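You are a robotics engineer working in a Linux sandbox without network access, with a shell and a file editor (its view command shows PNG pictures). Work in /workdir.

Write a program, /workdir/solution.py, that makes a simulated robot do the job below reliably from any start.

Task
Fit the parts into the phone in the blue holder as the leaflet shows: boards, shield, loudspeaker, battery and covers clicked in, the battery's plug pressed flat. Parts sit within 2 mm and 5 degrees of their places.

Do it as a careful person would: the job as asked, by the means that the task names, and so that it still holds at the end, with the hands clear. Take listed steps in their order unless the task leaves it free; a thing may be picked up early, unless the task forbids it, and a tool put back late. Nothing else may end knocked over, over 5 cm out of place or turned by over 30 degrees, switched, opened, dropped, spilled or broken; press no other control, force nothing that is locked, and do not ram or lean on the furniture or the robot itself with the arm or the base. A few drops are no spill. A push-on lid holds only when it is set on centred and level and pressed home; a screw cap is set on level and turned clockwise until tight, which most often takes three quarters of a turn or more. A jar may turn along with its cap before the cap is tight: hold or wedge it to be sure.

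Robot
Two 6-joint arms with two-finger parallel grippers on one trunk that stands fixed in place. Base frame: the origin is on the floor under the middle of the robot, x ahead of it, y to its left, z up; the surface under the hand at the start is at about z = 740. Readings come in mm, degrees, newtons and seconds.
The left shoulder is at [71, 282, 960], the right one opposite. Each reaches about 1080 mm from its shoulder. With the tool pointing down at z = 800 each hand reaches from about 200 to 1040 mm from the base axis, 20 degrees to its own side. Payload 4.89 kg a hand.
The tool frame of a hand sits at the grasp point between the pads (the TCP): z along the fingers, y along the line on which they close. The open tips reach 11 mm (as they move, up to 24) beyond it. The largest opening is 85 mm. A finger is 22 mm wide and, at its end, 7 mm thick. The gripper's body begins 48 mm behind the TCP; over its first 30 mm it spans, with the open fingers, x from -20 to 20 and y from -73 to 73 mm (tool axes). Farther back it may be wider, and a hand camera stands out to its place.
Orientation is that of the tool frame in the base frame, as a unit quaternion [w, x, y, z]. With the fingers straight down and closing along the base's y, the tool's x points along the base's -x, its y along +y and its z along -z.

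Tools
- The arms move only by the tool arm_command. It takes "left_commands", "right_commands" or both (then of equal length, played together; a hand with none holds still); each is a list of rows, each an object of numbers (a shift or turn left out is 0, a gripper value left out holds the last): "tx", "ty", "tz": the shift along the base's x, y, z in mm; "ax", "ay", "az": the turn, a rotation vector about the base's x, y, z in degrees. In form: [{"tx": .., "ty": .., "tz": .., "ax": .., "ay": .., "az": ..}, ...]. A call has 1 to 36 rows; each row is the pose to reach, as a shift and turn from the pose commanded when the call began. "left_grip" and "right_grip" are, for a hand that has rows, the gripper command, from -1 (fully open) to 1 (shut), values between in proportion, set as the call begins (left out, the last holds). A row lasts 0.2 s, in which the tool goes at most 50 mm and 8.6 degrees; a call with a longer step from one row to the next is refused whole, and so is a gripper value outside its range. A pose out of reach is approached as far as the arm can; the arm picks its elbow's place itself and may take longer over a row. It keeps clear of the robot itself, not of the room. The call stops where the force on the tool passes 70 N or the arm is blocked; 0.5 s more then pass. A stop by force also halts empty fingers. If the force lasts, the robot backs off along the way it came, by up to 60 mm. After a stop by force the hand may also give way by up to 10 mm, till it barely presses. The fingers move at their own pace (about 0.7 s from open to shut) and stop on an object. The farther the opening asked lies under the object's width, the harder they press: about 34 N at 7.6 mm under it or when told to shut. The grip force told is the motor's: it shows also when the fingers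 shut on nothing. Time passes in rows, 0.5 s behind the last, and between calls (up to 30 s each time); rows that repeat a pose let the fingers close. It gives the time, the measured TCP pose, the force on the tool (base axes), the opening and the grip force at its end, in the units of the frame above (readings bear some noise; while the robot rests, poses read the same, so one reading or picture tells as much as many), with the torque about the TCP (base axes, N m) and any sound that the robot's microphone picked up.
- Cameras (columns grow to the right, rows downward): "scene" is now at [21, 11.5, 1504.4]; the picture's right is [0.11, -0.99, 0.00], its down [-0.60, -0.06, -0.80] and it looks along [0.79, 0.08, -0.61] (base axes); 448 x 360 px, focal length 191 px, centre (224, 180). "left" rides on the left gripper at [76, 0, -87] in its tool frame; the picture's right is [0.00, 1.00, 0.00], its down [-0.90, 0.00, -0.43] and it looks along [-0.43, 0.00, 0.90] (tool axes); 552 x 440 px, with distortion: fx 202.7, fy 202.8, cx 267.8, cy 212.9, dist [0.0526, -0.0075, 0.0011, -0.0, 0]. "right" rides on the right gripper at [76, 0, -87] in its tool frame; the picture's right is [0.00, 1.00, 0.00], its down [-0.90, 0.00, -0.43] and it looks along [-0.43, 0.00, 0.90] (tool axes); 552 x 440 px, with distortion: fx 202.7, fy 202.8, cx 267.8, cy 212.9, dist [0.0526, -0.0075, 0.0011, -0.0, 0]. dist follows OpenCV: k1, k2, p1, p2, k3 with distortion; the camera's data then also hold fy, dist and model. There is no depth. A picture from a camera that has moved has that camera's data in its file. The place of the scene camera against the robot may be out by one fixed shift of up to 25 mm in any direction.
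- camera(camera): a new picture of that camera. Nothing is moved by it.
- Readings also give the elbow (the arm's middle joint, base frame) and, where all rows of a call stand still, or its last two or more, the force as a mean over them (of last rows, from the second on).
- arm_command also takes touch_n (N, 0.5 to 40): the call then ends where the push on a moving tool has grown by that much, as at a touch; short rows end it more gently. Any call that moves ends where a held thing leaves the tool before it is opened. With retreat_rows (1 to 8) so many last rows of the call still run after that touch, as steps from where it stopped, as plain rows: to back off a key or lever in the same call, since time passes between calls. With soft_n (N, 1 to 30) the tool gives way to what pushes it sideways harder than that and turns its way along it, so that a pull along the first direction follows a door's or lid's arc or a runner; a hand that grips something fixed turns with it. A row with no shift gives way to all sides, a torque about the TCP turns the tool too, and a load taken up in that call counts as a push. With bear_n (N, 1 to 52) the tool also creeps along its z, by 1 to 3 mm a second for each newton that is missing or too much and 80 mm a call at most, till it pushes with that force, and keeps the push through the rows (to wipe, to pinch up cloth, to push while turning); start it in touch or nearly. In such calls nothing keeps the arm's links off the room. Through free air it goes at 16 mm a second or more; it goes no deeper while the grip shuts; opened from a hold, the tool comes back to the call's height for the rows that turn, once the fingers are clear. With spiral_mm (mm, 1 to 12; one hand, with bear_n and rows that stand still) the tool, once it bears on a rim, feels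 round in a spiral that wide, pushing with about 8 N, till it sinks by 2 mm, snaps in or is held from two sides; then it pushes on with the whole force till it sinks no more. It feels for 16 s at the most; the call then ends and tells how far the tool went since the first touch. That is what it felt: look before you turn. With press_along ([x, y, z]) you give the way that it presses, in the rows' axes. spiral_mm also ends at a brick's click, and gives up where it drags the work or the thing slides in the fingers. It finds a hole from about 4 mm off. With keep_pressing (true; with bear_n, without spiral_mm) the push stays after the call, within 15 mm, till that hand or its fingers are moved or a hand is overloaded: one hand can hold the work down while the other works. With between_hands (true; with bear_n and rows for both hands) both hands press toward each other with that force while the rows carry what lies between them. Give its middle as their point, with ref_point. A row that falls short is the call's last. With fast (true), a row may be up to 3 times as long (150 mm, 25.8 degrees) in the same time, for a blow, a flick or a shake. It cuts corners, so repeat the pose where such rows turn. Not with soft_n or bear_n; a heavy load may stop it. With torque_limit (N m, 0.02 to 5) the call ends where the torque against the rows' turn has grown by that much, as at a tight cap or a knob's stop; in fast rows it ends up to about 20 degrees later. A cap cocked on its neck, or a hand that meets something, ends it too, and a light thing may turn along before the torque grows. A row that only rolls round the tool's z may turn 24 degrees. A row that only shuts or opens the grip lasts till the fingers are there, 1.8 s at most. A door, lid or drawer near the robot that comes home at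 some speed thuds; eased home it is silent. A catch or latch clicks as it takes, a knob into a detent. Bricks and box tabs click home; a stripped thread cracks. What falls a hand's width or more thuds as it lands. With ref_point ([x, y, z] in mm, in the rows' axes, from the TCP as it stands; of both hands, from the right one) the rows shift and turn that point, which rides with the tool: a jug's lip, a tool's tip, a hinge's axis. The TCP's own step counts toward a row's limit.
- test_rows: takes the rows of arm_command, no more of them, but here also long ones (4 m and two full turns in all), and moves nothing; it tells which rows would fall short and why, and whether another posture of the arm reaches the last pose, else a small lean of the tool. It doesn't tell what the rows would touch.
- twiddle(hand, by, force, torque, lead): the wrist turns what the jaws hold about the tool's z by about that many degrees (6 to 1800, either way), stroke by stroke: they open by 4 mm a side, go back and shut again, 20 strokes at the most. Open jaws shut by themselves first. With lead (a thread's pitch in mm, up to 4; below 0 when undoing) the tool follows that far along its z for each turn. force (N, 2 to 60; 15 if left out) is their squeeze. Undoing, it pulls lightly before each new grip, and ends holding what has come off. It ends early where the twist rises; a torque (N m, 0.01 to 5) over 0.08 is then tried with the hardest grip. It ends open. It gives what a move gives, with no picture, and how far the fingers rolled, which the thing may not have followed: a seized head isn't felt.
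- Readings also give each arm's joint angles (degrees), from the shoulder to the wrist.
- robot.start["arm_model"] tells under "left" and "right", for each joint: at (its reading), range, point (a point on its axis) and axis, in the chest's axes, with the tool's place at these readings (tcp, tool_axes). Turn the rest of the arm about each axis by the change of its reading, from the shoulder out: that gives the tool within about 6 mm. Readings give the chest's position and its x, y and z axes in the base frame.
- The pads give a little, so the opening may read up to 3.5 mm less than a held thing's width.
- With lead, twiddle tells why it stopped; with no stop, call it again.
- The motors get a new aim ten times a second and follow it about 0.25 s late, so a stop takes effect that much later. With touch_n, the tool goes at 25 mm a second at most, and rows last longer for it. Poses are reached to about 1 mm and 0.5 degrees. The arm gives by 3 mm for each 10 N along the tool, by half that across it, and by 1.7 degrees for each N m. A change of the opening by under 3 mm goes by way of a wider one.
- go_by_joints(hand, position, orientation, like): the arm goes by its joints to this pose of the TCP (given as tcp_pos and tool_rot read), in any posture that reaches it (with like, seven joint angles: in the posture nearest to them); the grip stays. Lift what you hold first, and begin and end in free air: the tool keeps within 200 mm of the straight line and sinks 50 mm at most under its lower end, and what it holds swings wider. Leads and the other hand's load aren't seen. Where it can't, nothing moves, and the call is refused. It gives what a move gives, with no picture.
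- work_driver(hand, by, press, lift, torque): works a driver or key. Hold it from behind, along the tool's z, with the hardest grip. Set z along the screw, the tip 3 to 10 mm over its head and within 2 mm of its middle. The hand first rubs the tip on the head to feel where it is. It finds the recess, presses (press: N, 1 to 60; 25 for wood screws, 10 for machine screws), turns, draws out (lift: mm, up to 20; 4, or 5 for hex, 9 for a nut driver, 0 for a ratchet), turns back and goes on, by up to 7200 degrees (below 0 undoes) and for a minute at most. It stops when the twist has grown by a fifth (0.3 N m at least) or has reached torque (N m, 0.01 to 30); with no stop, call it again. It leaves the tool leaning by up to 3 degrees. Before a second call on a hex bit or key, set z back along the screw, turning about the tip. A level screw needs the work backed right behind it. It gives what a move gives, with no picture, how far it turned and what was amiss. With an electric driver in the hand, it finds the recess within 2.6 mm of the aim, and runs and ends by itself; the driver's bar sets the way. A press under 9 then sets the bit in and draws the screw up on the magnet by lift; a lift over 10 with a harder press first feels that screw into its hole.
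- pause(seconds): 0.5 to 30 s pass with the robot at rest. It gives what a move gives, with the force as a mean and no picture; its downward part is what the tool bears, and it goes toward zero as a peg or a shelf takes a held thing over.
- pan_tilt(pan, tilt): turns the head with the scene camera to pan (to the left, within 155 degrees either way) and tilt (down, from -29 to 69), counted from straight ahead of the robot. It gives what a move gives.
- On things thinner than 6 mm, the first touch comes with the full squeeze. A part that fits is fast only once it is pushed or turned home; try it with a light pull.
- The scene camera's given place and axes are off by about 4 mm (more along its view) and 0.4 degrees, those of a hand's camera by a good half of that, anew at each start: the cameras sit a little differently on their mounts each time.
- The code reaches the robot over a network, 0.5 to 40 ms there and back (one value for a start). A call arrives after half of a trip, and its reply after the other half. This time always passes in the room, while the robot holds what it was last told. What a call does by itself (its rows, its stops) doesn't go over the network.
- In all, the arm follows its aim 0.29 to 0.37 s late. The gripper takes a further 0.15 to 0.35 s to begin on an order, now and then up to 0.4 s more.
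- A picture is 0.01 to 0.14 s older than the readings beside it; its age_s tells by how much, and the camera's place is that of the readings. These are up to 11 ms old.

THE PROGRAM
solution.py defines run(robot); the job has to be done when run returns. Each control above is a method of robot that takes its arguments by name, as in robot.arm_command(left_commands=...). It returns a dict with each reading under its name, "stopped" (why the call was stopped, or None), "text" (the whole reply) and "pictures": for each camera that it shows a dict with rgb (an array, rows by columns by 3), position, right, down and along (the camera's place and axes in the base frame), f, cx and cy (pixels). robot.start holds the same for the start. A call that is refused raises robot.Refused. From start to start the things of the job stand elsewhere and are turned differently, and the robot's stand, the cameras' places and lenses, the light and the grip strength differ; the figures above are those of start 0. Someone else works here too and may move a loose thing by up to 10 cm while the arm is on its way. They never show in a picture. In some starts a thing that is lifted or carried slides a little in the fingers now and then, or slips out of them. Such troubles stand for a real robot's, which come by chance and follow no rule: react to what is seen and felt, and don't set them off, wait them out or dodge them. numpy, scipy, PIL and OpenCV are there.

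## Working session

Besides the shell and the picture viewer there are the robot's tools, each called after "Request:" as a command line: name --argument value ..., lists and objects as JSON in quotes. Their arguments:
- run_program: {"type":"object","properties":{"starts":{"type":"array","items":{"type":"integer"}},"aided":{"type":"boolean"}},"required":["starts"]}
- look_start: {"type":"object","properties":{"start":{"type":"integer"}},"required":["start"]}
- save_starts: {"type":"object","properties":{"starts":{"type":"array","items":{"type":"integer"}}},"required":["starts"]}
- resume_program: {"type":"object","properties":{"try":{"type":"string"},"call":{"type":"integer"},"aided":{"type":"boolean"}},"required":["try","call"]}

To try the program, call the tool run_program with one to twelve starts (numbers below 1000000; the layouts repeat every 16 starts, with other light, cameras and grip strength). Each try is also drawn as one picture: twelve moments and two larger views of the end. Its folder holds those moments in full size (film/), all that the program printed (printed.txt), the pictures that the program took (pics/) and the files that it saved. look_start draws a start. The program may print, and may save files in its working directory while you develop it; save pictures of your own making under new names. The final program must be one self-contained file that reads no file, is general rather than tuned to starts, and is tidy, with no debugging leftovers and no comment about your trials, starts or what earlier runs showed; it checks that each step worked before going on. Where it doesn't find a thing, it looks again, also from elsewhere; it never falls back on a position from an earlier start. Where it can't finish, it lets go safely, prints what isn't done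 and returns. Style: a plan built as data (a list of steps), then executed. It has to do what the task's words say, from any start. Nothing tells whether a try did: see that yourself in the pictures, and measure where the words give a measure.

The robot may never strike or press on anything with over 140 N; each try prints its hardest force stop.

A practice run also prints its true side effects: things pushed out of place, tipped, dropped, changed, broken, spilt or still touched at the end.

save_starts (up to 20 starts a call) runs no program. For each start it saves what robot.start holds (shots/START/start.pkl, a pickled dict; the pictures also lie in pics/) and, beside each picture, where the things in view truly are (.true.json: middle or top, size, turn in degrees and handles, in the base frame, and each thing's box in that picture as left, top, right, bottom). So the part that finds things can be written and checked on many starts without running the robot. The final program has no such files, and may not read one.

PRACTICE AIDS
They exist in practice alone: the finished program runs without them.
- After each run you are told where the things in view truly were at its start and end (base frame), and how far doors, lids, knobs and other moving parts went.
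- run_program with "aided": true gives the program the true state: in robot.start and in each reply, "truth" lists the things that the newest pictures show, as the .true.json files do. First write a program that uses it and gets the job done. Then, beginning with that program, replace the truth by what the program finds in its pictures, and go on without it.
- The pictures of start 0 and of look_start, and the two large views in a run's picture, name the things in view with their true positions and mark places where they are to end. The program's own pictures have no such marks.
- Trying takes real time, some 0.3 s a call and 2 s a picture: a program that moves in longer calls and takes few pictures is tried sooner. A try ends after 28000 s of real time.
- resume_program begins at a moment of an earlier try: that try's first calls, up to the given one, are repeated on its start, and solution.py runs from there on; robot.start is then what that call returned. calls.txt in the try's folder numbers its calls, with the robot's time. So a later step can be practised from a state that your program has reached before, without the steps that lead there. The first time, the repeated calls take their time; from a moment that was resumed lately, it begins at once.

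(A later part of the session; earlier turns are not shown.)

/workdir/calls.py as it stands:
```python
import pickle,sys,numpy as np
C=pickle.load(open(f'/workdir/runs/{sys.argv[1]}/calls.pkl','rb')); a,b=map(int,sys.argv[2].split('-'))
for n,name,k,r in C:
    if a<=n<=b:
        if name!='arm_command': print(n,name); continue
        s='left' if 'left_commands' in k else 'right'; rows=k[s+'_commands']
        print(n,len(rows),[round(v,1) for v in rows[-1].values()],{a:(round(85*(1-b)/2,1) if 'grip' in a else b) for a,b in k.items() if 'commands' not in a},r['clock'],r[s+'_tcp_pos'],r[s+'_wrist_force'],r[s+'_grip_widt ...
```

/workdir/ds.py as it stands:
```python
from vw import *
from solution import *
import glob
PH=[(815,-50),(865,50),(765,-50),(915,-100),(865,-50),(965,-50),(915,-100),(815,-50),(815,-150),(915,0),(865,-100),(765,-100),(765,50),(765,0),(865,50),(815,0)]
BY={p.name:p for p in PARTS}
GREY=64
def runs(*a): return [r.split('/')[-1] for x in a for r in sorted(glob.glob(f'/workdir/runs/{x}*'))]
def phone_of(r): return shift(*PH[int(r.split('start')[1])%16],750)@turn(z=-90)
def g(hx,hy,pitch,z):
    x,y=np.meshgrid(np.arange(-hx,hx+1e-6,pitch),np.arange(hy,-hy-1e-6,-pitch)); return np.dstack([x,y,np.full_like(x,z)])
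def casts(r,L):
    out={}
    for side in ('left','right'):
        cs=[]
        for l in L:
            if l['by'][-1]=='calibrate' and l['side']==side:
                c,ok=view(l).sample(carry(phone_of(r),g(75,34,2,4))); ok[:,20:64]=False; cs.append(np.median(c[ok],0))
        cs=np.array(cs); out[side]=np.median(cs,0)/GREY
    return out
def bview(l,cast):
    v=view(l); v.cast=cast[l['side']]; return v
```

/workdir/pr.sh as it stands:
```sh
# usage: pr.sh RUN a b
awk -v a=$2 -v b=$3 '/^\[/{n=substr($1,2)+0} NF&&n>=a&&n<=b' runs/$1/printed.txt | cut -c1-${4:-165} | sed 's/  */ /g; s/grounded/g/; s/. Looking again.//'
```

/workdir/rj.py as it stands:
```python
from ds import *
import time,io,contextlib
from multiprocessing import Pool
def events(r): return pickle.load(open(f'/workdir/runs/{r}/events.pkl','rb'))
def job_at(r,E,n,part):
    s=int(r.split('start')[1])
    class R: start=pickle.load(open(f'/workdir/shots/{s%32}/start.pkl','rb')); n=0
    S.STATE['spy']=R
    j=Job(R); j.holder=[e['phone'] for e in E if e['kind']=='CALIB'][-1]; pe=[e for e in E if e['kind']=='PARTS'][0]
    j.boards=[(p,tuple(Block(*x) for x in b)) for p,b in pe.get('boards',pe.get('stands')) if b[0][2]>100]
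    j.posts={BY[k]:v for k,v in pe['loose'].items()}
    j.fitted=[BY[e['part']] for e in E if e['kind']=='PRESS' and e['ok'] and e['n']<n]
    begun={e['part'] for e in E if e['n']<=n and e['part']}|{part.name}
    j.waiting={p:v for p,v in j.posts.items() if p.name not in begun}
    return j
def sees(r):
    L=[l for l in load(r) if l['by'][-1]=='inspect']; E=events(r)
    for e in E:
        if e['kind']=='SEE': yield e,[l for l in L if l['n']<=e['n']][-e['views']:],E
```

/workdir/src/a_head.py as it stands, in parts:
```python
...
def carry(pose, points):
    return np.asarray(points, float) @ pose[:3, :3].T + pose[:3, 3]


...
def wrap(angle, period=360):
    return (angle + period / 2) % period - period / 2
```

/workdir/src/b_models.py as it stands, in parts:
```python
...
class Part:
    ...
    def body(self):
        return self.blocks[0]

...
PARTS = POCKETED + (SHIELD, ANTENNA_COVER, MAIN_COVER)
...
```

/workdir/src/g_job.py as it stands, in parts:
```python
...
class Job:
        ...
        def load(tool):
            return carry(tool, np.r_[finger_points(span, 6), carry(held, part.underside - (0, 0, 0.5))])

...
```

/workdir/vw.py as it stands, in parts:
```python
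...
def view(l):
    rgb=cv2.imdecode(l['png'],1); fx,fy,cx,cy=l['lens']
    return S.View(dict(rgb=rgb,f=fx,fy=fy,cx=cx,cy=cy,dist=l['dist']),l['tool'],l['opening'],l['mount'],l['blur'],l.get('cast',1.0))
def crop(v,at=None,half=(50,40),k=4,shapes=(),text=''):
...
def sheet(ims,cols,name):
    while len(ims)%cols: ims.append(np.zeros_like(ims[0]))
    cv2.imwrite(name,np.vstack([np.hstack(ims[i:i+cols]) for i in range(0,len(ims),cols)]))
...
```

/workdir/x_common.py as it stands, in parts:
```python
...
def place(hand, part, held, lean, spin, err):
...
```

Request:
run_program --starts '[48,50,51,53,54,56,57,59,60,61,62,63]' --aided true

```text
start 48: the program ran to its end; ended at 695 s after 450 calls; force stops 0; side effects: none; picture: runs/022_start48/film.png
truly, at the start (base frame, mm): main camera middle [699.0, 189.0, 755.0], turned -93.0 degrees; wide camera middle [768.0, 240.0, 755.0], turned -107.0 degrees; front camera middle [690.0, 131.0, 754.0], turned -95.0 degrees; earpiece middle [709.0, 250.0, 754.0], turned -104.0 degrees; main board middle [759.0, 183.0, 754.0], turned -96.0 degrees; copper shield can middle [749.0, 122.0, 752.0], turned -103.0 degrees; charging board middle [870.0, -320.0, 754.0], turned -98.0 degrees; loudspeaker box middle [883.0, -267.0, 754.0], turned -109.0 degrees; yellow-edged phone battery middle [777.0, -280.0, 754.0], turned -101.0 degrees; main board cover middle [834.0, 197.0, 752.0], turned -102.0 degrees; white antenna cover middle [857.0, -377.0, 752.0], turned -99.0 degrees; steel heater tube middle [745.0, 355.0, 789.0], turned -90.0 degrees; new heater middle [805.0, 355.0, 782.0], turned -90.0 degrees; knurled ring nut middle [670.0, 365.0, 747.0], turned -90.0 degrees; small parts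 board middle [770.0, 177.0, 746.0], turned -99.0 degrees; burnt heater middle [865.0, 355.0, 782.0], turned -90.0 degrees
truly, at the end (base frame, mm): main camera middle [789.0, 19.0, 756.0], turned -90.0 degrees; wide camera middle [789.0, 1.0, 756.0], turned -89.0 degrees; charging board middle [820.0, -117.0, 755.0], turned -90.0 degrees; loudspeaker box middle [793.0, -117.0, 756.0], turned -90.0 degrees; yellow-edged phone battery middle [815.0, -60.0, 755.0], turned -90.0 degrees; main board cover middle [823.0, 6.0, 757.0], turned -90.0 degrees; white antenna cover middle [827.0, -117.0, 757.0], turned -90.0 degrees; knurled ring nut middle [670.0, 365.0, 747.0], turned -90.0 degrees; steel heater tube middle [745.0, 355.0, 789.0], turned -90.0 degrees; new heater middle [805.0, 355.0, 782.0], turned -90.0 degrees; heater stand middle [805.0, 355.0, 753.0], turned -90.0 degrees; burnt heater middle [865.0, 355.0, 782.0], turned -90.0 degrees; battery parts board middle [826.0, -310.0, 746.0], turned -103.0 degrees; purple cloth middle [835.0, -628.0, 761.0], its own corners [[761.0, -582.0, 747.0], [826.0, -646.0, 740.0], [792.0, -677.0, 758.0], [861.0, -537.0, 742.0]], 24% lying open; small parts board middle [770.0, 177.0, 746.0], turned -99.0 degrees; red scrap tray middle [815.0, 675.0, 754.0], turned -87.0 degrees
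truly, parts that move: battery ribbon plug turns from 0 (shut) to 70 (open) degrees: 45 at the start, -2 to 45 on the way, -0.6 at the end

start 50: the program ran to its end; ended at 707 s after 473 calls; force stops 0; side effects: none; picture: runs/022_start50/film.png
truly, at the start (base frame, mm): main camera middle [669.0, 146.0, 755.0], turned -58.0 degrees; wide camera middle [695.0, 229.0, 755.0], turned -72.0 degrees; front camera middle [695.0, 95.0, 754.0], turned -60.0 degrees; earpiece middle [641.0, 202.0, 754.0], turned -69.0 degrees; main board middle [721.0, 177.0, 754.0], turned -61.0 degrees; copper shield can middle [748.0, 121.0, 752.0], turned -68.0 degrees; charging board middle [825.0, -257.0, 754.0], turned -73.0 degrees; loudspeaker box middle [814.0, -204.0, 754.0], turned -84.0 degrees; yellow-edged phone battery middle [724.0, -261.0, 754.0], turned -76.0 degrees; main board cover middle [774.0, 232.0, 752.0], turned -67.0 degrees; white antenna cover middle [838.0, -314.0, 752.0], turned -74.0 degrees; steel heater tube middle [695.0, 355.0, 789.0], turned -90.0 degrees; new heater middle [755.0, 355.0, 782.0], turned -90.0 degrees; knurled ring nut middle [620.0, 365.0, 747.0], turned -90.0 degrees; burnt heater middle [815.0, 355.0, 782.0], turned -90.0 degrees; battery parts board middle [781.0, -267.0, 746.0], turned -78.0 degrees
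truly, at the end (base frame, mm): main camera middle [739.0, 19.0, 756.0], turned -90.0 degrees; wide camera middle [739.0, 1.0, 756.0], turned -90.0 degrees; charging board middle [770.0, -116.0, 755.0], turned -90.0 degrees; loudspeaker box middle [743.0, -117.0, 756.0], turned -90.0 degrees; yellow-edged phone battery middle [765.0, -59.0, 755.0], turned -90.0 degrees; main board cover middle [773.0, 7.0, 757.0], turned -90.0 degrees; white antenna cover middle [777.0, -116.0, 757.0], turned -90.0 degrees; steel heater tube middle [695.0, 355.0, 789.0], turned -90.0 degrees; knurled ring nut middle [620.0, 365.0, 747.0], turned -90.0 degrees; new heater middle [755.0, 355.0, 782.0], turned -90.0 degrees; heater stand middle [755.0, 355.0, 753.0], turned -90.0 degrees; burnt heater middle [815.0, 355.0, 782.0], turned -90.0 degrees; battery parts board middle [781.0, -267.0, 746.0], turned -78.0 degrees; purple cloth middle [785.0, -628.0, 761.0], its own corners [[711.0, -582.0, 747.0], [776.0, -646.0, 740.0], [742.0, -677.0, 758.0], [811.0, -537.0, 742.0]], 24% lying open; red scrap tray middle [765.0, 675.0, 754.0], turned -87.0 degrees; small parts board middle [733.0, 179.0, 746.0], turned -64.0 degrees
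truly, parts that move: battery ribbon plug turns from 0 (shut) to 70 (open) degrees: 45 at the start, -2 to 45 on the way, -2 at the end

start 51: the program ran to its end; ended at 691 s after 460 calls; force stops 0; side effects: none; picture: runs/022_start51/film.png
truly, at the start (base frame, mm): main camera middle [753.0, 134.0, 755.0], turned -83.0 degrees; wide camera middle [812.0, 198.0, 755.0], turned -97.0 degrees; front camera middle [755.0, 76.0, 754.0], turned -85.0 degrees; earpiece middle [752.0, 196.0, 754.0], turned -94.0 degrees; main board middle [813.0, 140.0, 754.0], turned -86.0 degrees; copper shield can middle [815.0, 78.0, 752.0], turned -93.0 degrees; charging board middle [971.0, -359.0, 754.0], turned -85.0 degrees; loudspeaker box middle [971.0, -304.0, 754.0], turned -96.0 degrees; yellow-edged phone battery middle [871.0, -340.0, 754.0], turned -88.0 degrees; main board cover middle [885.0, 167.0, 752.0], turned -92.0 degrees; white antenna cover middle [970.0, -417.0, 752.0], turned -86.0 degrees; knurled ring nut middle [770.0, 315.0, 747.0], turned -90.0 degrees; steel heater tube middle [845.0, 305.0, 789.0], turned -90.0 degrees; small parts board middle [825.0, 136.0, 746.0], turned -89.0 degrees; new heater middle [905.0, 305.0, 782.0], turned -90.0 degrees; heater stand middle [905.0, 305.0, 753.0], turned -90.0 degrees
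truly, at the end (base frame, mm): main camera middle [889.0, -30.0, 756.0], turned -90.0 degrees; wide camera middle [889.0, -50.0, 756.0], turned -90.0 degrees; charging board middle [920.0, -166.0, 755.0], turned -90.0 degrees; loudspeaker box middle [893.0, -166.0, 756.0], turned -90.0 degrees; yellow-edged phone battery middle [915.0, -109.0, 755.0], turned -90.0 degrees; main board cover middle [923.0, -43.0, 757.0], turned -90.0 degrees; white antenna cover middle [927.0, -166.0, 757.0], turned -90.0 degrees; knurled ring nut middle [770.0, 315.0, 747.0], turned -90.0 degrees; steel heater tube middle [845.0, 305.0, 789.0], turned -90.0 degrees; new heater middle [905.0, 305.0, 782.0], turned -90.0 degrees
truly, parts that move: battery ribbon plug turns from 0 (shut) to 70 (open) degrees: 45 at the start, -2 to 45 on the way, -1.5 at the end

start 53: the program ran to its end; ended at 837 s after 541 calls; force stops 0; side effects: none; picture: runs/022_start53/film.png
truly, at the start (base frame, mm): main camera middle [798.0, 200.0, 755.0], turned -84.0 degrees; wide camera middle [858.0, 262.0, 755.0], turned -98.0 degrees; front camera middle [798.0, 142.0, 754.0], turned -86.0 degrees; earpiece middle [798.0, 262.0, 754.0], turned -95.0 degrees; vibration motor middle [930.0, 149.0, 754.0], turned -90.0 degrees; main board middle [858.0, 204.0, 754.0], turned -87.0 degrees; copper shield can middle [858.0, 142.0, 752.0], turned -94.0 degrees; charging board middle [975.0, -271.0, 754.0], turned -64.0 degrees; loudspeaker box middle [955.0, -220.0, 754.0], turned -75.0 degrees; yellow-edged phone battery middle [875.0, -291.0, 754.0], turned -67.0 degrees; main board cover middle [930.0, 229.0, 752.0], turned -93.0 degrees; white antenna cover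 middle [996.0, -326.0, 752.0], turned -65.0 degrees; knurled ring nut middle [820.0, 365.0, 747.0], turned -90.0 degrees; steel heater tube middle [895.0, 355.0, 789.0], turned -90.0 degrees; small parts board middle [870.0, 200.0, 746.0], turned -90.0 degrees; battery parts board middle [933.0, -288.0, 746.0], turned -69.0 degrees
truly, at the end (base frame, mm): main camera middle [940.0, 19.0, 756.0], turned -90.0 degrees; wide camera middle [940.0, 0.0, 756.0], turned -90.0 degrees; main board middle [973.0, 2.0, 755.0], turned -91.0 degrees; charging board middle [970.0, -117.0, 755.0], turned -90.0 degrees; loudspeaker box middle [943.0, -117.0, 756.0], turned -90.0 degrees; yellow-edged phone battery middle [965.0, -60.0, 755.0], turned -90.0 degrees; main board cover middle [973.0, 6.0, 757.0], turned -90.0 degrees; white antenna cover middle [977.0, -117.0, 757.0], turned -92.0 degrees; steel heater tube middle [895.0, 355.0, 789.0], turned -90.0 degrees
truly, parts that move: battery ribbon plug turns from 0 (shut) to 70 (open) degrees: 45 at the start, -2 to 45 on the way, -1.6 at the end

start 54: the program ran to its end; ended at 792 s after 524 calls; force stops 0; side effects: none; picture: runs/022_start54/film.png
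truly, at the start (base frame, mm): main camera middle [788.0, 123.0, 755.0], turned -90.0 degrees; wide camera middle [854.0, 178.0, 755.0], turned -104.0 degrees; earpiece middle [794.0, 185.0, 754.0], turned -101.0 degrees; main board middle [848.0, 121.0, 754.0], turned -93.0 degrees; copper shield can middle [841.0, 59.0, 752.0], turned -100.0 degrees; charging board middle [978.0, -315.0, 754.0], turned -73.0 degrees; loudspeaker box middle [967.0, -261.0, 754.0], turned -84.0 degrees; yellow-edged phone battery middle [877.0, -318.0, 754.0], turned -76.0 degrees; main board cover middle [922.0, 139.0, 752.0], turned -99.0 degrees; white antenna cover middle [990.0, -372.0, 752.0], turned -74.0 degrees; knurled ring nut middle [770.0, 315.0, 747.0], turned -90.0 degrees; steel heater tube middle [845.0, 305.0, 789.0], turned -90.0 degrees
truly, at the end (base frame, mm): main camera middle [889.0, -31.0, 756.0], turned -90.0 degrees; wide camera middle [889.0, -49.0, 756.0], turned -90.0 degrees; charging board middle [920.0, -166.0, 755.0], turned -90.0 degrees; loudspeaker box middle [893.0, -166.0, 756.0], turned -89.0 degrees; yellow-edged phone battery middle [915.0, -109.0, 755.0], turned -90.0 degrees; main board cover middle [923.0, -43.0, 757.0], turned -91.0 degrees; white antenna cover middle [927.0, -166.0, 757.0], turned -90.0 degrees; knurled ring nut middle [770.0, 315.0, 747.0], turned -90.0 degrees; steel heater tube middle [845.0, 305.0, 789.0], turned -90.0 degrees; new heater middle [905.0, 305.0, 782.0], turned -90.0 degrees
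truly, parts that move: battery ribbon plug turns from 0 (shut) to 70 (open) degrees: 45 at the start, -2 to 45 on the way, 0.1 at the end

start 56: the program ran to its end; ended at 705 s after 465 calls; force stops 0; side effects: none; picture: runs/022_start56/film.png
truly, at the start (base frame, mm): main camera middle [654.0, 57.0, 755.0], turned -75.0 degrees; wide camera middle [704.0, 128.0, 755.0], turned -89.0 degrees; front camera middle [662.0, 0.0, 754.0], turned -77.0 degrees; earpiece middle [645.0, 119.0, 754.0], turned -86.0 degrees; main board middle [713.0, 70.0, 754.0], turned -78.0 degrees; copper shield can middle [722.0, 9.0, 752.0], turned -85.0 degrees; charging board middle [786.0, -392.0, 754.0], turned -92.0 degrees; loudspeaker box middle [793.0, -338.0, 754.0], turned -103.0 degrees; yellow-edged phone battery middle [689.0, -362.0, 754.0], turned -95.0 degrees; main board cover middle [780.0, 107.0, 752.0], turned -84.0 degrees; white antenna cover middle [779.0, -450.0, 752.0], turned -93.0 degrees; knurled ring nut middle [670.0, 265.0, 747.0], turned -90.0 degrees; steel heater tube middle [745.0, 255.0, 789.0], turned -90.0 degrees; small parts board middle [725.0, 68.0, 746.0], turned -81.0 degrees; new heater middle [805.0, 255.0, 782.0], turned -90.0 degrees; heater stand middle [805.0, 255.0, 753.0], turned -90.0 degrees
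truly, at the end (base frame, mm): main camera middle [789.0, -80.0, 756.0], turned -90.0 degrees; wide camera middle [789.0, -99.0, 756.0], turned -90.0 degrees; charging board middle [820.0, -217.0, 755.0], turned -90.0 degrees; loudspeaker box middle [793.0, -217.0, 756.0], turned -91.0 degrees; yellow-edged phone battery middle [815.0, -160.0, 755.0], turned -90.0 degrees; main board cover middle [823.0, -94.0, 757.0], turned -91.0 degrees; white antenna cover middle [827.0, -217.0, 757.0], turned -90.0 degrees; battery parts board middle [741.0, -387.0, 746.0], turned -97.0 degrees; knurled ring nut middle [670.0, 265.0, 747.0], turned -90.0 degrees; steel heater tube middle [745.0, 255.0, 789.0], turned -90.0 degrees; new heater middle [805.0, 255.0, 782.0], turned -90.0 degrees; red scrap tray middle [815.0, 575.0, 754.0], turned -87.0 degrees; heater stand middle [805.0, 255.0, 753.0], turned -90.0 degrees
truly, parts that move: battery ribbon plug turns from 0 (shut) to 70 (open) degrees: 45 at the start, -2 to 45 on the way, -1.4 at the end

start 57: the program ran to its end; ended at 731 s after 490 calls; force stops 0; side effects: none; picture: runs/022_start57/film.png
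truly, at the start (base frame, mm): main camera middle [786.0, 235.0, 755.0], turned -74.0 degrees; wide camera middle [835.0, 306.0, 755.0], turned -88.0 degrees; earpiece middle [776.0, 296.0, 754.0], turned -85.0 degrees; main board middle [845.0, 249.0, 754.0], turned -77.0 degrees; copper shield can middle [856.0, 188.0, 752.0], turned -84.0 degrees; charging board middle [924.0, -224.0, 754.0], turned -72.0 degrees; loudspeaker box middle [911.0, -171.0, 754.0], turned -83.0 degrees; yellow-edged phone battery middle [823.0, -230.0, 754.0], turned -75.0 degrees; main board cover middle [911.0, 287.0, 752.0], turned -83.0 degrees; white antenna cover middle [938.0, -281.0, 752.0], turned -73.0 degrees; knurled ring nut middle [770.0, 415.0, 747.0], turned -90.0 degrees; steel heater tube middle [845.0, 405.0, 789.0], turned -90.0 degrees; new heater middle [905.0, 405.0, 782.0], turned -90.0 degrees; small parts board middle [857.0, 247.0, 746.0], turned -80.0 degrees; heater stand middle [905.0, 405.0, 753.0], turned -90.0 degrees; battery parts board middle [880.0, -235.0, 746.0], turned -77.0 degrees
truly, at the end (base frame, mm): main camera middle [889.0, 70.0, 756.0], turned -90.0 degrees; wide camera middle [889.0, 51.0, 756.0], turned -90.0 degrees; charging board middle [920.0, -66.0, 755.0], turned -90.0 degrees; loudspeaker box middle [893.0, -66.0, 756.0], turned -90.0 degrees; yellow-edged phone battery middle [915.0, -9.0, 755.0], turned -90.0 degrees; main board cover middle [923.0, 57.0, 757.0], turned -90.0 degrees; white antenna cover middle [927.0, -66.0, 757.0], turned -90.0 degrees; knurled ring nut middle [770.0, 415.0, 747.0], turned -90.0 degrees; steel heater tube middle [845.0, 405.0, 789.0], turned -90.0 degrees; new heater middle [905.0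, 405.0, 782.0], turned -90.0 degrees; heater stand middle [905.0, 405.0, 753.0], turned -90.0 degrees; small parts board middle [857.0, 247.0, 746.0], turned -80.0 degrees
truly, parts that move: battery ribbon plug turns from 0 (shut) to 70 (open) degrees: 45 at the start, -2 to 45 on the way, -2 at the end

start 59: the program ran to its end; ended at 677 s after 444 calls; force stops 0; side effects: none; picture: runs/022_start59/film.png
truly, at the start (base frame, mm): main camera middle [660.0, 156.0, 755.0], turned -90.0 degrees; wide camera middle [726.0, 212.0, 755.0], turned -104.0 degrees; earpiece middle [666.0, 218.0, 754.0], turned -101.0 degrees; main board middle [720.0, 154.0, 754.0], turned -93.0 degrees; copper shield can middle [714.0, 93.0, 752.0], turned -100.0 degrees; charging board middle [772.0, -348.0, 754.0], turned -65.0 degrees; loudspeaker box middle [753.0, -296.0, 754.0], turned -76.0 degrees; yellow-edged phone battery middle [672.0, -365.0, 754.0], turned -68.0 degrees; main board cover middle [794.0, 173.0, 752.0], turned -99.0 degrees; white antenna cover middle [792.0, -402.0, 752.0], turned -66.0 degrees; steel heater tube middle [695.0, 305.0, 789.0], turned -90.0 degrees; knurled ring nut middle [620.0, 315.0, 747.0], turned -90.0 degrees; new heater middle [755.0, 305.0, 782.0], turned -90.0 degrees; small parts board middle [732.0, 149.0, 746.0], turned -96.0 degrees; heater stand middle [755.0, 305.0, 753.0], turned -90.0 degrees; burnt heater middle [815.0, 305.0, 782.0], turned -90.0 degrees
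truly, at the end (base frame, mm): main camera middle [739.0, -30.0, 756.0], turned -90.0 degrees; wide camera middle [739.0, -49.0, 756.0], turned -90.0 degrees; charging board middle [770.0, -166.0, 755.0], turned -90.0 degrees; loudspeaker box middle [743.0, -166.0, 756.0], turned -90.0 degrees; yellow-edged phone battery middle [765.0, -109.0, 755.0], turned -90.0 degrees; main board cover middle [773.0, -43.0, 757.0], turned -90.0 degrees; white antenna cover middle [777.0, -166.0, 757.0], turned -90.0 degrees; knurled ring nut middle [620.0, 315.0, 747.0], turned -90.0 degrees; steel heater tube middle [695.0, 305.0, 789.0], turned -90.0 degrees; battery parts board middle [730.0, -363.0, 746.0], turned -70.0 degrees; new heater middle [755.0, 305.0, 782.0], turned -90.0 degrees; heater stand middle [755.0, 305.0, 753.0], turned -90.0 degrees; burnt heater middle [815.0, 305.0, 782.0], turned -90.0 degrees; red scrap tray middle [765.0, 625.0, 754.0], turned -87.0 degrees; purple cloth middle [785.0, -678.0, 761.0], its own corners [[711.0, -632.0, 747.0], [776.0, -696.0, 740.0], [742.0, -727.0, 758.0], [811.0, -587.0, 742.0]], 24% lying open; small parts board middle [732.0, 149.0, 746.0], turned -96.0 degrees
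truly, parts that move: battery ribbon plug turns from 0 (shut) to 70 (open) degrees: 45 at the start, -2 to 45 on the way, -2 at the end

start 60: the program ran to its end; ended at 767 s after 493 calls; force stops 0; side effects: none; picture: runs/022_start60/film.png
truly, at the start (base frame, mm): main camera middle [674.0, 314.0, 755.0], turned -102.0 degrees; wide camera middle [750.0, 355.0, 755.0], turned -116.0 degrees; front camera middle [657.0, 259.0, 754.0], turned -104.0 degrees; earpiece middle [693.0, 373.0, 754.0], turned -113.0 degrees; vibration motor middle [785.0, 226.0, 754.0], turned -108.0 degrees; main board middle [733.0, 300.0, 754.0], turned -105.0 degrees; copper shield can middle [714.0, 240.0, 752.0], turned -112.0 degrees; charging board middle [790.0, -182.0, 754.0], turned -68.0 degrees; loudspeaker box middle [773.0, -129.0, 754.0], turned -79.0 degrees; yellow-edged phone battery middle [689.0, -195.0, 754.0], turned -71.0 degrees; main board cover middle [809.0, 303.0, 752.0], turned -111.0 degrees; white antenna cover middle [807.0, -237.0, 752.0], turned -69.0 degrees; steel heater tube middle [695.0, 455.0, 789.0], turned -90.0 degrees; new heater middle [755.0, 455.0, 782.0], turned -90.0 degrees; knurled ring nut middle [620.0, 465.0, 747.0], turned -90.0 degrees; battery parts board middle [747.0, -195.0, 746.0], turned -73.0 degrees
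truly, at the end (base frame, mm): main camera middle [739.0, 120.0, 756.0], turned -91.0 degrees; wide camera middle [739.0, 101.0, 756.0], turned -92.0 degrees; charging board middle [770.0, -16.0, 755.0], turned -90.0 degrees; loudspeaker box middle [743.0, -16.0, 756.0], turned -90.0 degrees; yellow-edged phone battery middle [765.0, 41.0, 755.0], turned -90.0 degrees; main board cover middle [773.0, 107.0, 757.0], turned -90.0 degrees; white antenna cover middle [777.0, -16.0, 757.0], turned -90.0 degrees; steel heater tube middle [695.0, 455.0, 789.0], turned -90.0 degrees; knurled ring nut middle [620.0, 465.0, 747.0], turned -90.0 degrees; new heater middle [755.0, 455.0, 782.0], turned -90.0 degrees; heater stand middle [755.0, 455.0, 753.0], turned -90.0 degrees; burnt heater middle [815.0, 455.0, 782.0], turned -90.0 degrees; purple cloth middle [785.0, -528.0, 761.0], its own corners [[711.0, -482.0, 747.0], [776.0, -546.0, 740.0], [742.0, -577.0, 758.0], [811.0, -437.0, 742.0]], 24% lying open; small parts board middle [743.0, 292.0, 746.0], turned -107.0 degrees; battery parts board middle [747.0, -195.0, 746.0], turned -73.0 degrees
truly, parts that move: battery ribbon plug turns from 0 (shut) to 70 (open) degrees: 45 at the start, -2 to 45 on the way, -2 at the end

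start 61: the program ran to its end; ended at 729 s after 483 calls; force stops 0; side effects: none; picture: runs/022_start61/film.png
truly, at the start (base frame, mm): main camera middle [619.0, 261.0, 755.0], turned -103.0 degrees; wide camera middle [696.0, 300.0, 755.0], turned -117.0 degrees; front camera middle [601.0, 206.0, 754.0], turned -105.0 degrees; earpiece middle [639.0, 320.0, 754.0], turned -114.0 degrees; vibration motor middle [729.0, 171.0, 754.0], turned -109.0 degrees; main board middle [678.0, 245.0, 754.0], turned -106.0 degrees; copper shield can middle [658.0, 187.0, 752.0], turned -113.0 degrees; charging board middle [751.0, -238.0, 754.0], turned -83.0 degrees; loudspeaker box middle [749.0, -183.0, 754.0], turned -94.0 degrees; yellow-edged phone battery middle [651.0, -223.0, 754.0], turned -86.0 degrees; main board cover middle [754.0, 247.0, 752.0], turned -112.0 degrees; white antenna cover middle [754.0, -296.0, 752.0], turned -84.0 degrees; steel heater tube middle [695.0, 405.0, 789.0], turned -90.0 degrees; knurled ring nut middle [620.0, 415.0, 747.0], turned -90.0 degrees; new heater middle [755.0, 405.0, 782.0], turned -90.0 degrees; small parts board middle [688.0, 238.0, 746.0], turned -109.0 degrees
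truly, at the end (base frame, mm): main camera middle [739.0, 69.0, 756.0], turned -90.0 degrees; wide camera middle [739.0, 51.0, 756.0], turned -89.0 degrees; charging board middle [770.0, -67.0, 755.0], turned -90.0 degrees; loudspeaker box middle [743.0, -67.0, 756.0], turned -90.0 degrees; yellow-edged phone battery middle [765.0, -10.0, 755.0], turned -90.0 degrees; main board cover middle [773.0, 56.0, 757.0], turned -90.0 degrees; white antenna cover middle [777.0, -67.0, 757.0], turned -90.0 degrees; steel heater tube middle [695.0, 405.0, 789.0], turned -90.0 degrees; knurled ring nut middle [620.0, 415.0, 747.0], turned -90.0 degrees; heater stand middle [755.0, 405.0, 753.0], turned -90.0 degrees; small parts board middle [688.0, 238.0, 746.0], turned -109.0 degrees; battery parts board middle [706.0, -239.0, 746.0], turned -88.0 degrees; purple cloth middle [785.0, -578.0, 761.0], its own corners [[711.0, -532.0, 747.0], [776.0, -596.0, 740.0], [742.0, -627.0, 758.0], [811.0, -487.0, 742.0]], 24% lying open; red scrap tray middle [765.0, 725.0, 754.0], turned -87.0 degrees
truly, parts that move: battery ribbon plug turns from 0 (shut) to 70 (open) degrees: 45 at the start, -2 to 45 on the way, 0.5 at the end

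start 62: the program ran to its end; ended at 771 s after 508 calls; force stops 0; side effects: none; picture: runs/022_start62/film.png
truly, at the start (base frame, mm): main camera middle [736.0, 245.0, 755.0], turned -74.0 degrees; wide camera middle [784.0, 317.0, 755.0], turned -88.0 degrees; front camera middle [746.0, 188.0, 754.0], turned -76.0 degrees; earpiece middle [725.0, 306.0, 754.0], turned -85.0 degrees; main board middle [794.0, 260.0, 754.0], turned -77.0 degrees; copper shield can middle [805.0, 199.0, 752.0], turned -84.0 degrees; charging board middle [871.0, -185.0, 754.0], turned -86.0 degrees; loudspeaker box middle [872.0, -130.0, 754.0], turned -97.0 degrees; yellow-edged phone battery middle [771.0, -165.0, 754.0], turned -89.0 degrees; main board cover middle [861.0, 298.0, 752.0], turned -83.0 degrees; white antenna cover middle [870.0, -243.0, 752.0], turned -87.0 degrees; battery parts board middle [826.0, -184.0, 746.0], turned -91.0 degrees; steel heater tube middle [795.0, 455.0, 789.0], turned -90.0 degrees; knurled ring nut middle [720.0, 465.0, 747.0], turned -90.0 degrees; small parts board middle [807.0, 258.0, 746.0], turned -80.0 degrees; new heater middle [855.0, 455.0, 782.0], turned -90.0 degrees
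truly, at the end (base frame, mm): main camera middle [839.0, 119.0, 756.0], turned -90.0 degrees; wide camera middle [839.0, 100.0, 756.0], turned -90.0 degrees; charging board middle [870.0, -16.0, 755.0], turned -89.0 degrees; loudspeaker box middle [843.0, -16.0, 756.0], turned -90.0 degrees; yellow-edged phone battery middle [865.0, 41.0, 755.0], turned -90.0 degrees; main board cover middle [873.0, 107.0, 757.0], turned -90.0 degrees; white antenna cover middle [877.0, -16.0, 757.0], turned -90.0 degrees; knurled ring nut middle [720.0, 465.0, 747.0], turned -90.0 degrees; steel heater tube middle [795.0, 455.0, 789.0], turned -90.0 degrees; heater stand middle [855.0, 455.0, 753.0], turned -90.0 degrees; small parts board middle [807.0, 258.0, 746.0], turned -80.0 degrees; purple cloth middle [885.0, -528.0, 761.0], its own corners [[811.0, -482.0, 747.0], [876.0, -546.0, 740.0], [842.0, -577.0, 758.0], [911.0, -437.0, 742.0]], 24% lying open
truly, parts that move: battery ribbon plug turns from 0 (shut) to 70 (open) degrees: 45 at the start, -2 to 45 on the way, -2 at the end

start 63: the program ran to its end; ended at 752 s after 509 calls; force stops 0; side effects: none; picture: runs/022_start63/film.png
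truly, at the start (base frame, mm): main camera middle [730.0, 223.0, 755.0], turned -82.0 degrees; wide camera middle [788.0, 288.0, 755.0], turned -96.0 degrees; front camera middle [732.0, 166.0, 754.0], turned -84.0 degrees; earpiece middle [728.0, 285.0, 754.0], turned -93.0 degrees; main board middle [790.0, 230.0, 754.0], turned -85.0 degrees; copper shield can middle [792.0, 168.0, 752.0], turned -92.0 degrees; charging board middle [800.0, -263.0, 754.0], turned -91.0 degrees; loudspeaker box middle [805.0, -208.0, 754.0], turned -102.0 degrees; yellow-edged phone battery middle [702.0, -234.0, 754.0], turned -94.0 degrees; main board cover middle [861.0, 258.0, 752.0], turned -91.0 degrees; white antenna cover middle [793.0, -320.0, 752.0], turned -92.0 degrees; steel heater tube middle [745.0, 405.0, 789.0], turned -90.0 degrees; knurled ring nut middle [670.0, 415.0, 747.0], turned -90.0 degrees; new heater middle [805.0, 405.0, 782.0], turned -90.0 degrees; heater stand middle [805.0, 405.0, 753.0], turned -90.0 degrees; battery parts board middle [755.0, -258.0, 746.0], turned -96.0 degrees
truly, at the end (base frame, mm): main camera middle [789.0, 70.0, 756.0], turned -90.0 degrees; wide camera middle [790.0, 50.0, 756.0], turned -90.0 degrees; charging board middle [820.0, -67.0, 755.0], turned -90.0 degrees; loudspeaker box middle [793.0, -67.0, 756.0], turned -89.0 degrees; yellow-edged phone battery middle [815.0, -10.0, 755.0], turned -90.0 degrees; main board cover middle [823.0, 56.0, 757.0], turned -91.0 degrees; white antenna cover middle [827.0, -67.0, 757.0], turned -90.0 degrees; knurled ring nut middle [670.0, 415.0, 747.0], turned -90.0 degrees; steel heater tube middle [745.0, 405.0, 789.0], turned -90.0 degrees; new heater middle [805.0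, 405.0, 782.0], turned -90.0 degrees; battery parts board middle [755.0, -258.0, 746.0], turned -96.0 degrees; heater stand middle [805.0, 405.0, 753.0], turned -90.0 degrees; burnt heater middle [865.0, 405.0, 782.0], turned -90.0 degrees; purple cloth middle [835.0, -578.0, 761.0], its own corners [[761.0, -532.0, 747.0], [826.0, -596.0, 740.0], [792.0, -627.0, 758.0], [861.0, -487.0, 742.0]], 24% lying open; small parts board middle [802.0, 226.0, 746.0], turned -88.0 degrees
truly, parts that move: battery ribbon plug turns from 0 (shut) to 70 (open) degrees: 45 at the start, -2 to 45 on the way, -2 at the end
```

```bash
cd /workdir && cp -r src old/src5 && grep -a -E "PUSH|spare|Looking again|Could not|PRESS.*False|All parts|Trace|thud|wrong \['" runs/022_*/printed.txt | cut -c10-150 | sed 's/.printed.txt//; s/  */ /g'; cat > ck.py <<'E'
# last true state of every part in a run, relative to its place
from rj import *
for r in runs(*sys.argv[1:]):
    L=load(r); ph=phone_of(r); T=L[-1]['truth']; out=[]
    for p in PARTS:
        t=T.get(p.name)
        if not t: out.append(p.name+'?'); continue
        d=norm(np.array(t['centre'][:2])-carry(ph,p.place)[:2]); y=abs(wrap(t['yaw']+90,p.period or 1)); z=t['foot_top_z'][0]-750-p.place[2]-p.body.base
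        if d>1.3 or y>2 or t['tilt']>1 or abs(z)>.6: out.append(f"{p.name} d{d:.1f} y{y:.0f} t{t['tilt']} z{z:.1f}")
    print(r,out)
E
python3 ck.py 022
```

```text
start48: # 413 ['heard: thud']
start48:All parts are fitted and the plug is flat.
start50: # 431 ['heard: thud']
start50:All parts are fitted and the plug is flat.
start51: # 424 ['heard: thud']
start51:All parts are fitted and the plug is flat.
start53:[284] PRESS vibration moto False 
start53:[289] PUSH vibration moto right lean 42 head 0 cost 0.4 grounded True way [4.5 0.01 0. ]
start53:[305] PRESS vibration moto False 
start53:[310] PUSH vibration moto right lean 30 head 0 cost 0.4 grounded True way [4.5 0.01 0. ]
start53:[320] PUSH vibration moto right lean 24 head 0 cost -2.2 grounded True way [-4.5 -0.01 0. ]
start53: # 466 ['heard: thud']
start53:[521] PUSH main board cov left lean 42 head 0 cost -0.5 grounded True way [6. 0.01 0. ]
start53:All parts are fitted and the plug is flat.
start54:[87] PUSH front camera left lean 42 head -0 cost -0.7 grounded True way [ 4.5 -0.02 0. ]
start54: # 476 ['heard: thud']
start54:All parts are fitted and the plug is flat.
start56:[54] PARTS 12 boards [('[725.1 67.7 745. ] 8.5 tilt 0', 200, 181), ('[ 741.6 -386.7 745. ] 173.1 tilt 0', 201, 181)] w
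start56:The main board: stopped in row 4 (left hand): the held thing left the tool. Looking again.
start56: # 423 ['heard: thud']
start56:All parts are fitted and the plug is flat.
start57:[232] PUSH copper shield left lean 18 head 0 cost -0.3 grounded True way [-4.5 -0.01 0. ]
start57: # 425 ['heard: thud']
start57:The main board cover: stopped in row 10 (left hand): the held thing left the tool. Looking again.
start57:All parts are fitted and the plug is flat.
start59: # 409 ['heard: thud']
start59:All parts are fitted and the plug is flat.
start60:The copper shield can: the fingers meet something on the way down. Looking again.
start60: # 452 ['heard: thud']
start60:All parts are fitted and the plug is flat.
start61: # 444 ['heard: thud']
start61:All parts are fitted and the plug is flat.
start62:[81] PUSH front camera left lean 18 head -0 cost -0.1 grounded True way [0.01 4.5 0. ]
start62:The yellow-edged phone battery: stopped in row 4 (right hand): the held thing left the tool. Looking again.
start62: # 466 ['heard: thud']
start62:All parts are fitted and the plug is flat.
start63:[54] PARTS 12 boards [('[802. 225.6 745. ] 2.0 tilt 0', 199, 180), ('[ 754.7 -257.8 745. ] 174.1 tilt 0', 200, 181)] w
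start63:The vibration motor: stopped in row 11 (left hand): the held thing left the tool. Looking again.
start63: # 456 ['heard: thud']
start63:All parts are fitted and the plug is flat.
022_start48 ['copper shield can d0.5 y1 t0 z1.2', 'main board cover d0.9 y0 t0 z1.5']
022_start50 ['copper shield can d1.1 y0 t0 z1.2', 'main board cover d0.1 y0 t0 z1.5']
022_start51 ['copper shield can d1.1 y0 t0 z1.2', 'main board cover d0.9 y0 t0 z1.5']
022_start53 ['wide camera d1.4 y0 t0 z0.0', 'main camera d1.4 y0 t0 z0.0', 'copper shield can d1.1 y1 t0 z1.2', 'main board cover d1.3 y0 t0 z1.5']
022_start54 ['copper shield can d1.1 y1 t0 z1.2', 'main board cover d0.1 y1 t0 z1.5']
022_start56 ['earpiece d0.5 y0 t34 z0.0', 'copper shield can d1.1 y1 t0 z1.2', 'main board cover d0.1 y1 t2 z1.5']
022_start57 ['copper shield can d0.5 y0 t0 z1.2', 'main board cover d0.1 y0 t0 z1.5']
022_start59 ['copper shield can d0.5 y0 t0 z1.2', 'main board cover d0.1 y0 t0 z1.5']
022_start60 ['copper shield can d1.1 y2 t0 z1.2', 'main board cover d0.9 y0 t0 z1.5']
022_start61 ['copper shield can d1.1 y0 t0 z1.2', 'main board cover d0.9 y0 t0 z1.5']
022_start62 ['copper shield can d0.5 y0 t0 z1.2', 'main board cover d0.1 y0 t0 z1.5']
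022_start63 ['copper shield can d0.5 y0 t0 z1.2', 'main board cover d0.9 y1 t0 z1.5']
```

```bash
cd /workdir && grep -a -o "wrong \['.*" runs/022_*/printed.txt; sh pr.sh 022_start56 55 260 150; sh pr.sh 022_start56 380 470 150; python3 - <<'E'
from rj import *
last=None
for l in load('022_start56'):
    t=l['truth'].get('earpiece'); s=t and (t['centre'],t['yaw'],t['tilt'],t['foot_top_z'])
    if s!=last: print(l['n'],s)
    last=s
E
```

```text
runs/022_start56/printed.txt:wrong ['white antenna cover']
runs/022_start63/printed.txt:wrong ['white antenna cover']
[60] SEE front camera 0.28 u2 [662.1 -0.2 752. ] -78.5 tilt 0 T[662, 0, 754] -77 tilt 0 [752, 756]
[60] GRASP front camera left lean 6 head 12 cost 0.3 g False span 8.5 home
[71] HELD front camera [-0.02 -0. 0. ] w 8.2 F 23.1 T[662, 0, 766] -78 tilt 0 [764, 768]
[73] SUNK front camera 1.24 match 1.43
[82] SEE front camera 0.32 u2 off [ 0. -0.4 0. 1.7 0. ] T[839, -75, 755] -90 tilt 0 [753, 757]
[87] PRESS front camera True 
[92] SEE earpiece 0.44 u2 [644.5 118.7 752. ] -86.6 tilt 0 T[645, 119, 754] -86 tilt 0 [752, 756]
[92] GRASP earpiece left lean 0 head 3 cost 0.0 g False span 7 home
[101] HELD earpiece [0.07 0. 0. ] w 6.4 F 26.9 T[645, 119, 767] -86 tilt 0 [765, 768]
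[103] SUNK earpiece 0.75 match 0.88
[111] SEE earpiece 0.48 u2 off [ 0.1 0.2 0. -0.9 0. ] T[818, -75, 755] -90 tilt 0 [753, 757]
[116] PRESS earpiece True 
[121] SEE wide camera 0.41 u2 [703.7 127.5 752. ] -92.1 tilt 0 T[704, 128, 755] -89 tilt 0 [752, 757]
[121] GRASP wide camera left lean 0 head -2 cost 0.0 g False span 11 home
[129] HELD wide camera [0.21 0. 0. ] w 10.8 F 11.8 T[704, 128, 766] -92 tilt 0 [764, 769]
[131] SUNK wide camera 0.44 match 1.48
[139] SEE wide camera 0.43 u2 off [-0.1 0.4 0. -0.6 0. ] T[790, -99, 756] -90 tilt 0 [753, 758]
[144] PRESS wide camera True 
[149] SEE main camera 0.36 u2 [653.6 57. 752. ] -79.5 tilt 0 T[654, 57, 755] -75 tilt 0 [752, 757]
[149] GRASP main camera left lean 0 head 11 cost 0.0 g False span 14 home
[159] HELD main camera [-0.05 0. 0. ] w 14.2 F 14.2 T[653, 58, 767] -80 tilt 0 [764, 770]
[161] SUNK main camera -0.28 match 1.98
[169] SEE main camera 0.54 u2 off [-0.3 -0.4 0. 2.7 0. ] T[789, -80, 756] -89 tilt 0 [753, 759]
[174] PRESS main camera True 
[179] SEE main board 0.56 u2 [712.6 70.2 752. ] -79.0 tilt 0 T[713, 70, 754] -78 tilt 0 [752, 755]
[179] GRASP main board left lean 4 head 11 cost 0.2 g False span 32 home
 # 185 ['stopped in row 4 (left hand): the held thing left the tool']
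The main board: stopped in row 4 (left hand): the held thing left the tool
[191] SEE main board 0.55 u2 [711.2 75.5 752. ] -81.9 tilt 0 T[711, 76, 754] -81 tilt 0 [752, 755]
[191] GRASP main board left lean 12 head 8 cost 0.6 g True span 32 home
[199] HELD main board [ 0.36 0. -0.08] w 32.0 F 17.5 T[711, 75, 766] -82 tilt 0 [764, 767]
[201] SUNK main board 0.15 match 1.16
[212] SEE main board 0.57 u2 off [-0. -0.2 1.4 -0.8 0. ] T[822, -97, 756] -91 tilt 0 [754, 758]
 # 216 ['heard: snap']
[218] PRESS main board True snap
[223] SEE copper shield 0.37 u2 [720.9 8.9 752. ] -86.6 tilt 0 T[722, 9, 752] -86 tilt 0 [751, 753]
[223] GRASP copper shield left lean 4 head 3 cost 0.2 g False span 19.8 home
[230] HELD copper shield [-1. -0. 0.07] w 19.8 F 17.7 T[723, 8, 764] -87 tilt 0 [763, 765]
[232] SUNK copper shield 0.56 match 1.00
[249] SEE copper shield 0.74 u2 off [ 0.5 -0.5 1.4 1. 0. ] T[824, -93, 758] -89 tilt 0 [757, 759]
 # 253 ['heard: snap']
[255] PRESS copper shield True snap
[260] SEE vibration moto 0.52 u2 [790.7 27.4 752. ] -90.0 tilt 0 T[792, 28, 754] -82 tilt 0 [752, 756]
[260] GRASP vibration moto right lean 0 head 0 cost 1.0 g False span 10 home
[384] PRESS white antenna True snap
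[389] SEE yellow-edged p 0.48 u2 [ 688.4 -361.8 752. ] -94.7 tilt 0 T[689, -362, 754] -95 tilt 0 [752, 756]
[389] GRASP yellow-edged p right lean 0 head -5 cost 0.8 g False span 84 home
[397] HELD yellow-edged p [0. 0. 0.] w 83.8 F 31.5 T[689, -363, 766] -95 tilt 0 [764, 768]
[399] SUNK yellow-edged p 1.34 match 1.54
[413] SEE yellow-edged p 0.71 u2 off [ 0.5 -0.1 1.4 -0.1 0. ] T[815, -160, 757] -90 tilt 0 [754, 759]
 # 418 ['heard: snap']
[420] PRESS yellow-edged p True snap
 # 423 ['heard: thud']
[424] PLUG 
[431] SEE main board cov 0.61 u2 [780.2 106.8 752. ] -84.6 tilt 0 T[780, 107, 752] -85 tilt 0 [750, 753]
[431] GRASP main board cov left lean 4 head 5 cost 0.2 g False span 44.4 home
[440] HELD main board cov [ 0.05 0. -0. ] w 43.6 F 18.1 T[780, 107, 763] -85 tilt 1 [762, 765]
[442] SUNK main board cov 0.06 match 1.24
[457] SEE main board cov 0.47 u2 off [ 0.4 0.2 1.4 -1. 0. ] T[823, -93, 759] -91 tilt 2 [757, 761]
 # 461 ['heard: snap']
[463] PRESS main board cov True snap
All parts are fitted and the plug is flat.
real 826 cpu 37
4 ([645.0, 119.0, 754.0], -86.0, 0, [752.0, 756.0])
101 ([645.0, 119.0, 767.0], -86.0, 0, [765.0, 768.0])
103 ([819.0, -74.0, 766.0], -90.0, 0, [764.0, 768.0])
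109 ([818.0, -75.0, 755.0], -90.0, 0, [753.0, 757.0])
247 ([818.0, -73.0, 757.0], -90.0, 43, [753.0, 760.0])
258 ([818.0, -73.0, 757.0], -90.0, 42, [753.0, 760.0])
347 ([818.0, -73.0, 757.0], -90.0, 41, [753.0, 760.0])
358 ([818.0, -74.0, 757.0], -90.0, 41, [753.0, 760.0])
410 ([818.0, -74.0, 757.0], -90.0, 38, [753.0, 760.0])
428 ([818.0, -74.0, 756.0], -90.0, 37, [753.0, 760.0])
455 ([818.0, -74.0, 756.0], -90.0, 34, [753.0, 760.0])
```

```bash
cd /workdir && python3 calls.py 022_start56 226-248; python3 - <<'E'
from rj import *
L=load('022_start56')
ims=[crop(view(l),np.array([818,-80,755]),(40,30),5,text=str(l['n'])) for l in L if l['n'] in (212,230,232,247,249,442,455,457)]
sheet(ims,4,'pics/v.png')
E
```

```text
226 9 [0.0, 0.0, -6.0, -0.0, -0.0, 0.0] {'touch_n': 2.0} 345.6 [722.0, 8.6, 774.6] [-0.2, 0.9, 0.5] 25.3 0.1  
227 2 [0.0, 0.0, 0.0, -0.0, -0.0, 0.0] {'left_grip': 21.8} 347.4 [722.0, 8.6, 774.6] [0.1, 0.5, 0.2] 21.5 0.1  
228 4 [0.0, 0.0, 0.0, -0.0, -0.0, 0.0] {'left_grip': 15.8} 349.2 [722.0, 8.6, 774.7] [-0.6, -0.7, 0.8] 19.8 17.6  
229 4 [0.0, 0.0, 12.0, -0.0, -0.0, 0.0] {} 350.7 [723.1, 8.6, 786.1] [-1.6, -0.4, -0.2] 19.8 17.7  
230 camera
231 13 [102.9, -102.0, 1.7, 0.0, 0.0, -3.4] {} 354.0 [825.4, -94.1, 785.7] [0.2, -1.2, -0.2] 19.8 17.7  
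232 camera
233 4 [-0.1, 0.1, -6.3, 0.0, -0.0, -0.0] {} 356.5 [825.1, -94.3, 780.9] [0.3, -0.2, 2.5] 19.8 17.7  
234 3 [-0.1, 0.3, 0.2, -0.0, 0.0, 0.0] {} 357.7 [825.4, -93.6, 780.8] [0.4, -0.2, -0.5] 19.8 18.0  
235 3 [-0.2, 0.1, 0.2, -0.0, 0.0, 0.0] {} 359.0 [825.6, -93.0, 780.8] [0.7, -0.3, 0.2] 19.8 17.7  
236 3 [-0.2, 0.0, 0.2, -0.0, 0.0, 0.0] {} 360.2 [824.4, -93.2, 781.1] [0.4, -0.5, 0.2] 19.8 18.0  
237 3 [0.0, 0.0, 0.2, -0.0, 0.0, 0.0] {} 361.5 [824.5, -93.5, 781.4] [0.3, -0.2, 0.5] 19.8 17.4  
238 3 [-0.0, 0.1, 0.1, -0.0, 0.0, 0.0] {} 362.7 [824.3, -93.1, 781.2] [0.1, -0.6, 0.6] 19.8 18.1  
239 3 [0.0, 0.0, 0.1, -0.0, 0.0, 0.0] {} 364.0 [824.6, -93.8, 782.1] [0.5, 0.2, 0.4] 19.8 17.3  
240 3 [-0.0, 0.2, -0.0, -0.0, -0.0, -0.0] {} 365.2 [824.1, -93.1, 782.0] [0.5, 0.6, 0.4] 19.8 17.7  
241 3 [0.1, 0.0, -0.0, -0.0, -0.0, -0.0] {} 366.5 [824.0, -93.1, 781.6] [0.6, -0.4, 0.8] 19.8 17.9  
242 3 [0.1, 0.0, 0.1, -0.0, -0.0, -0.0] {} 367.8 [824.6, -93.5, 782.1] [-0.2, 0.5, 0.5] 19.8 17.9  
243 4 [0.0, 0.0, 0.0, 0.0, -0.0, -0.0] {'left_grip': 23.8} 369.6 [824.6, -93.5, 782.1] [0.1, 0.6, 0.5] 24.4 0.0  
244 2 [0.0, 0.0, 8.0, -0.0, -0.0, -0.0] {} 370.7 [824.5, -93.5, 789.7] [0.0, -0.7, 0.2] 24.4 0.0  
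245 1 [0.0, 0.0, 7.9, -0.0, -0.0, -0.0] {} 371.5 [824.6, -92.7, 797.1] [0.5, -0.2, -0.6] 24.4 0.1  
246 7 [3.0, 69.9, 6.1, 0.0, 4.0, 0.1] {'left_grip': 59.8} 373.6 [827.6, -23.0, 803.4] [-0.5, 0.7, -0.7] 60.4 0.0  
247 camera
248 7 [-2.1, -70.0, -3.9, 0.1, -6.0, -0.0] {'left_grip': 59.8} 375.7 [823.9, -94.5, 799.9] [-1.1, -0.1, 0.4] 60.4 0.2  
```

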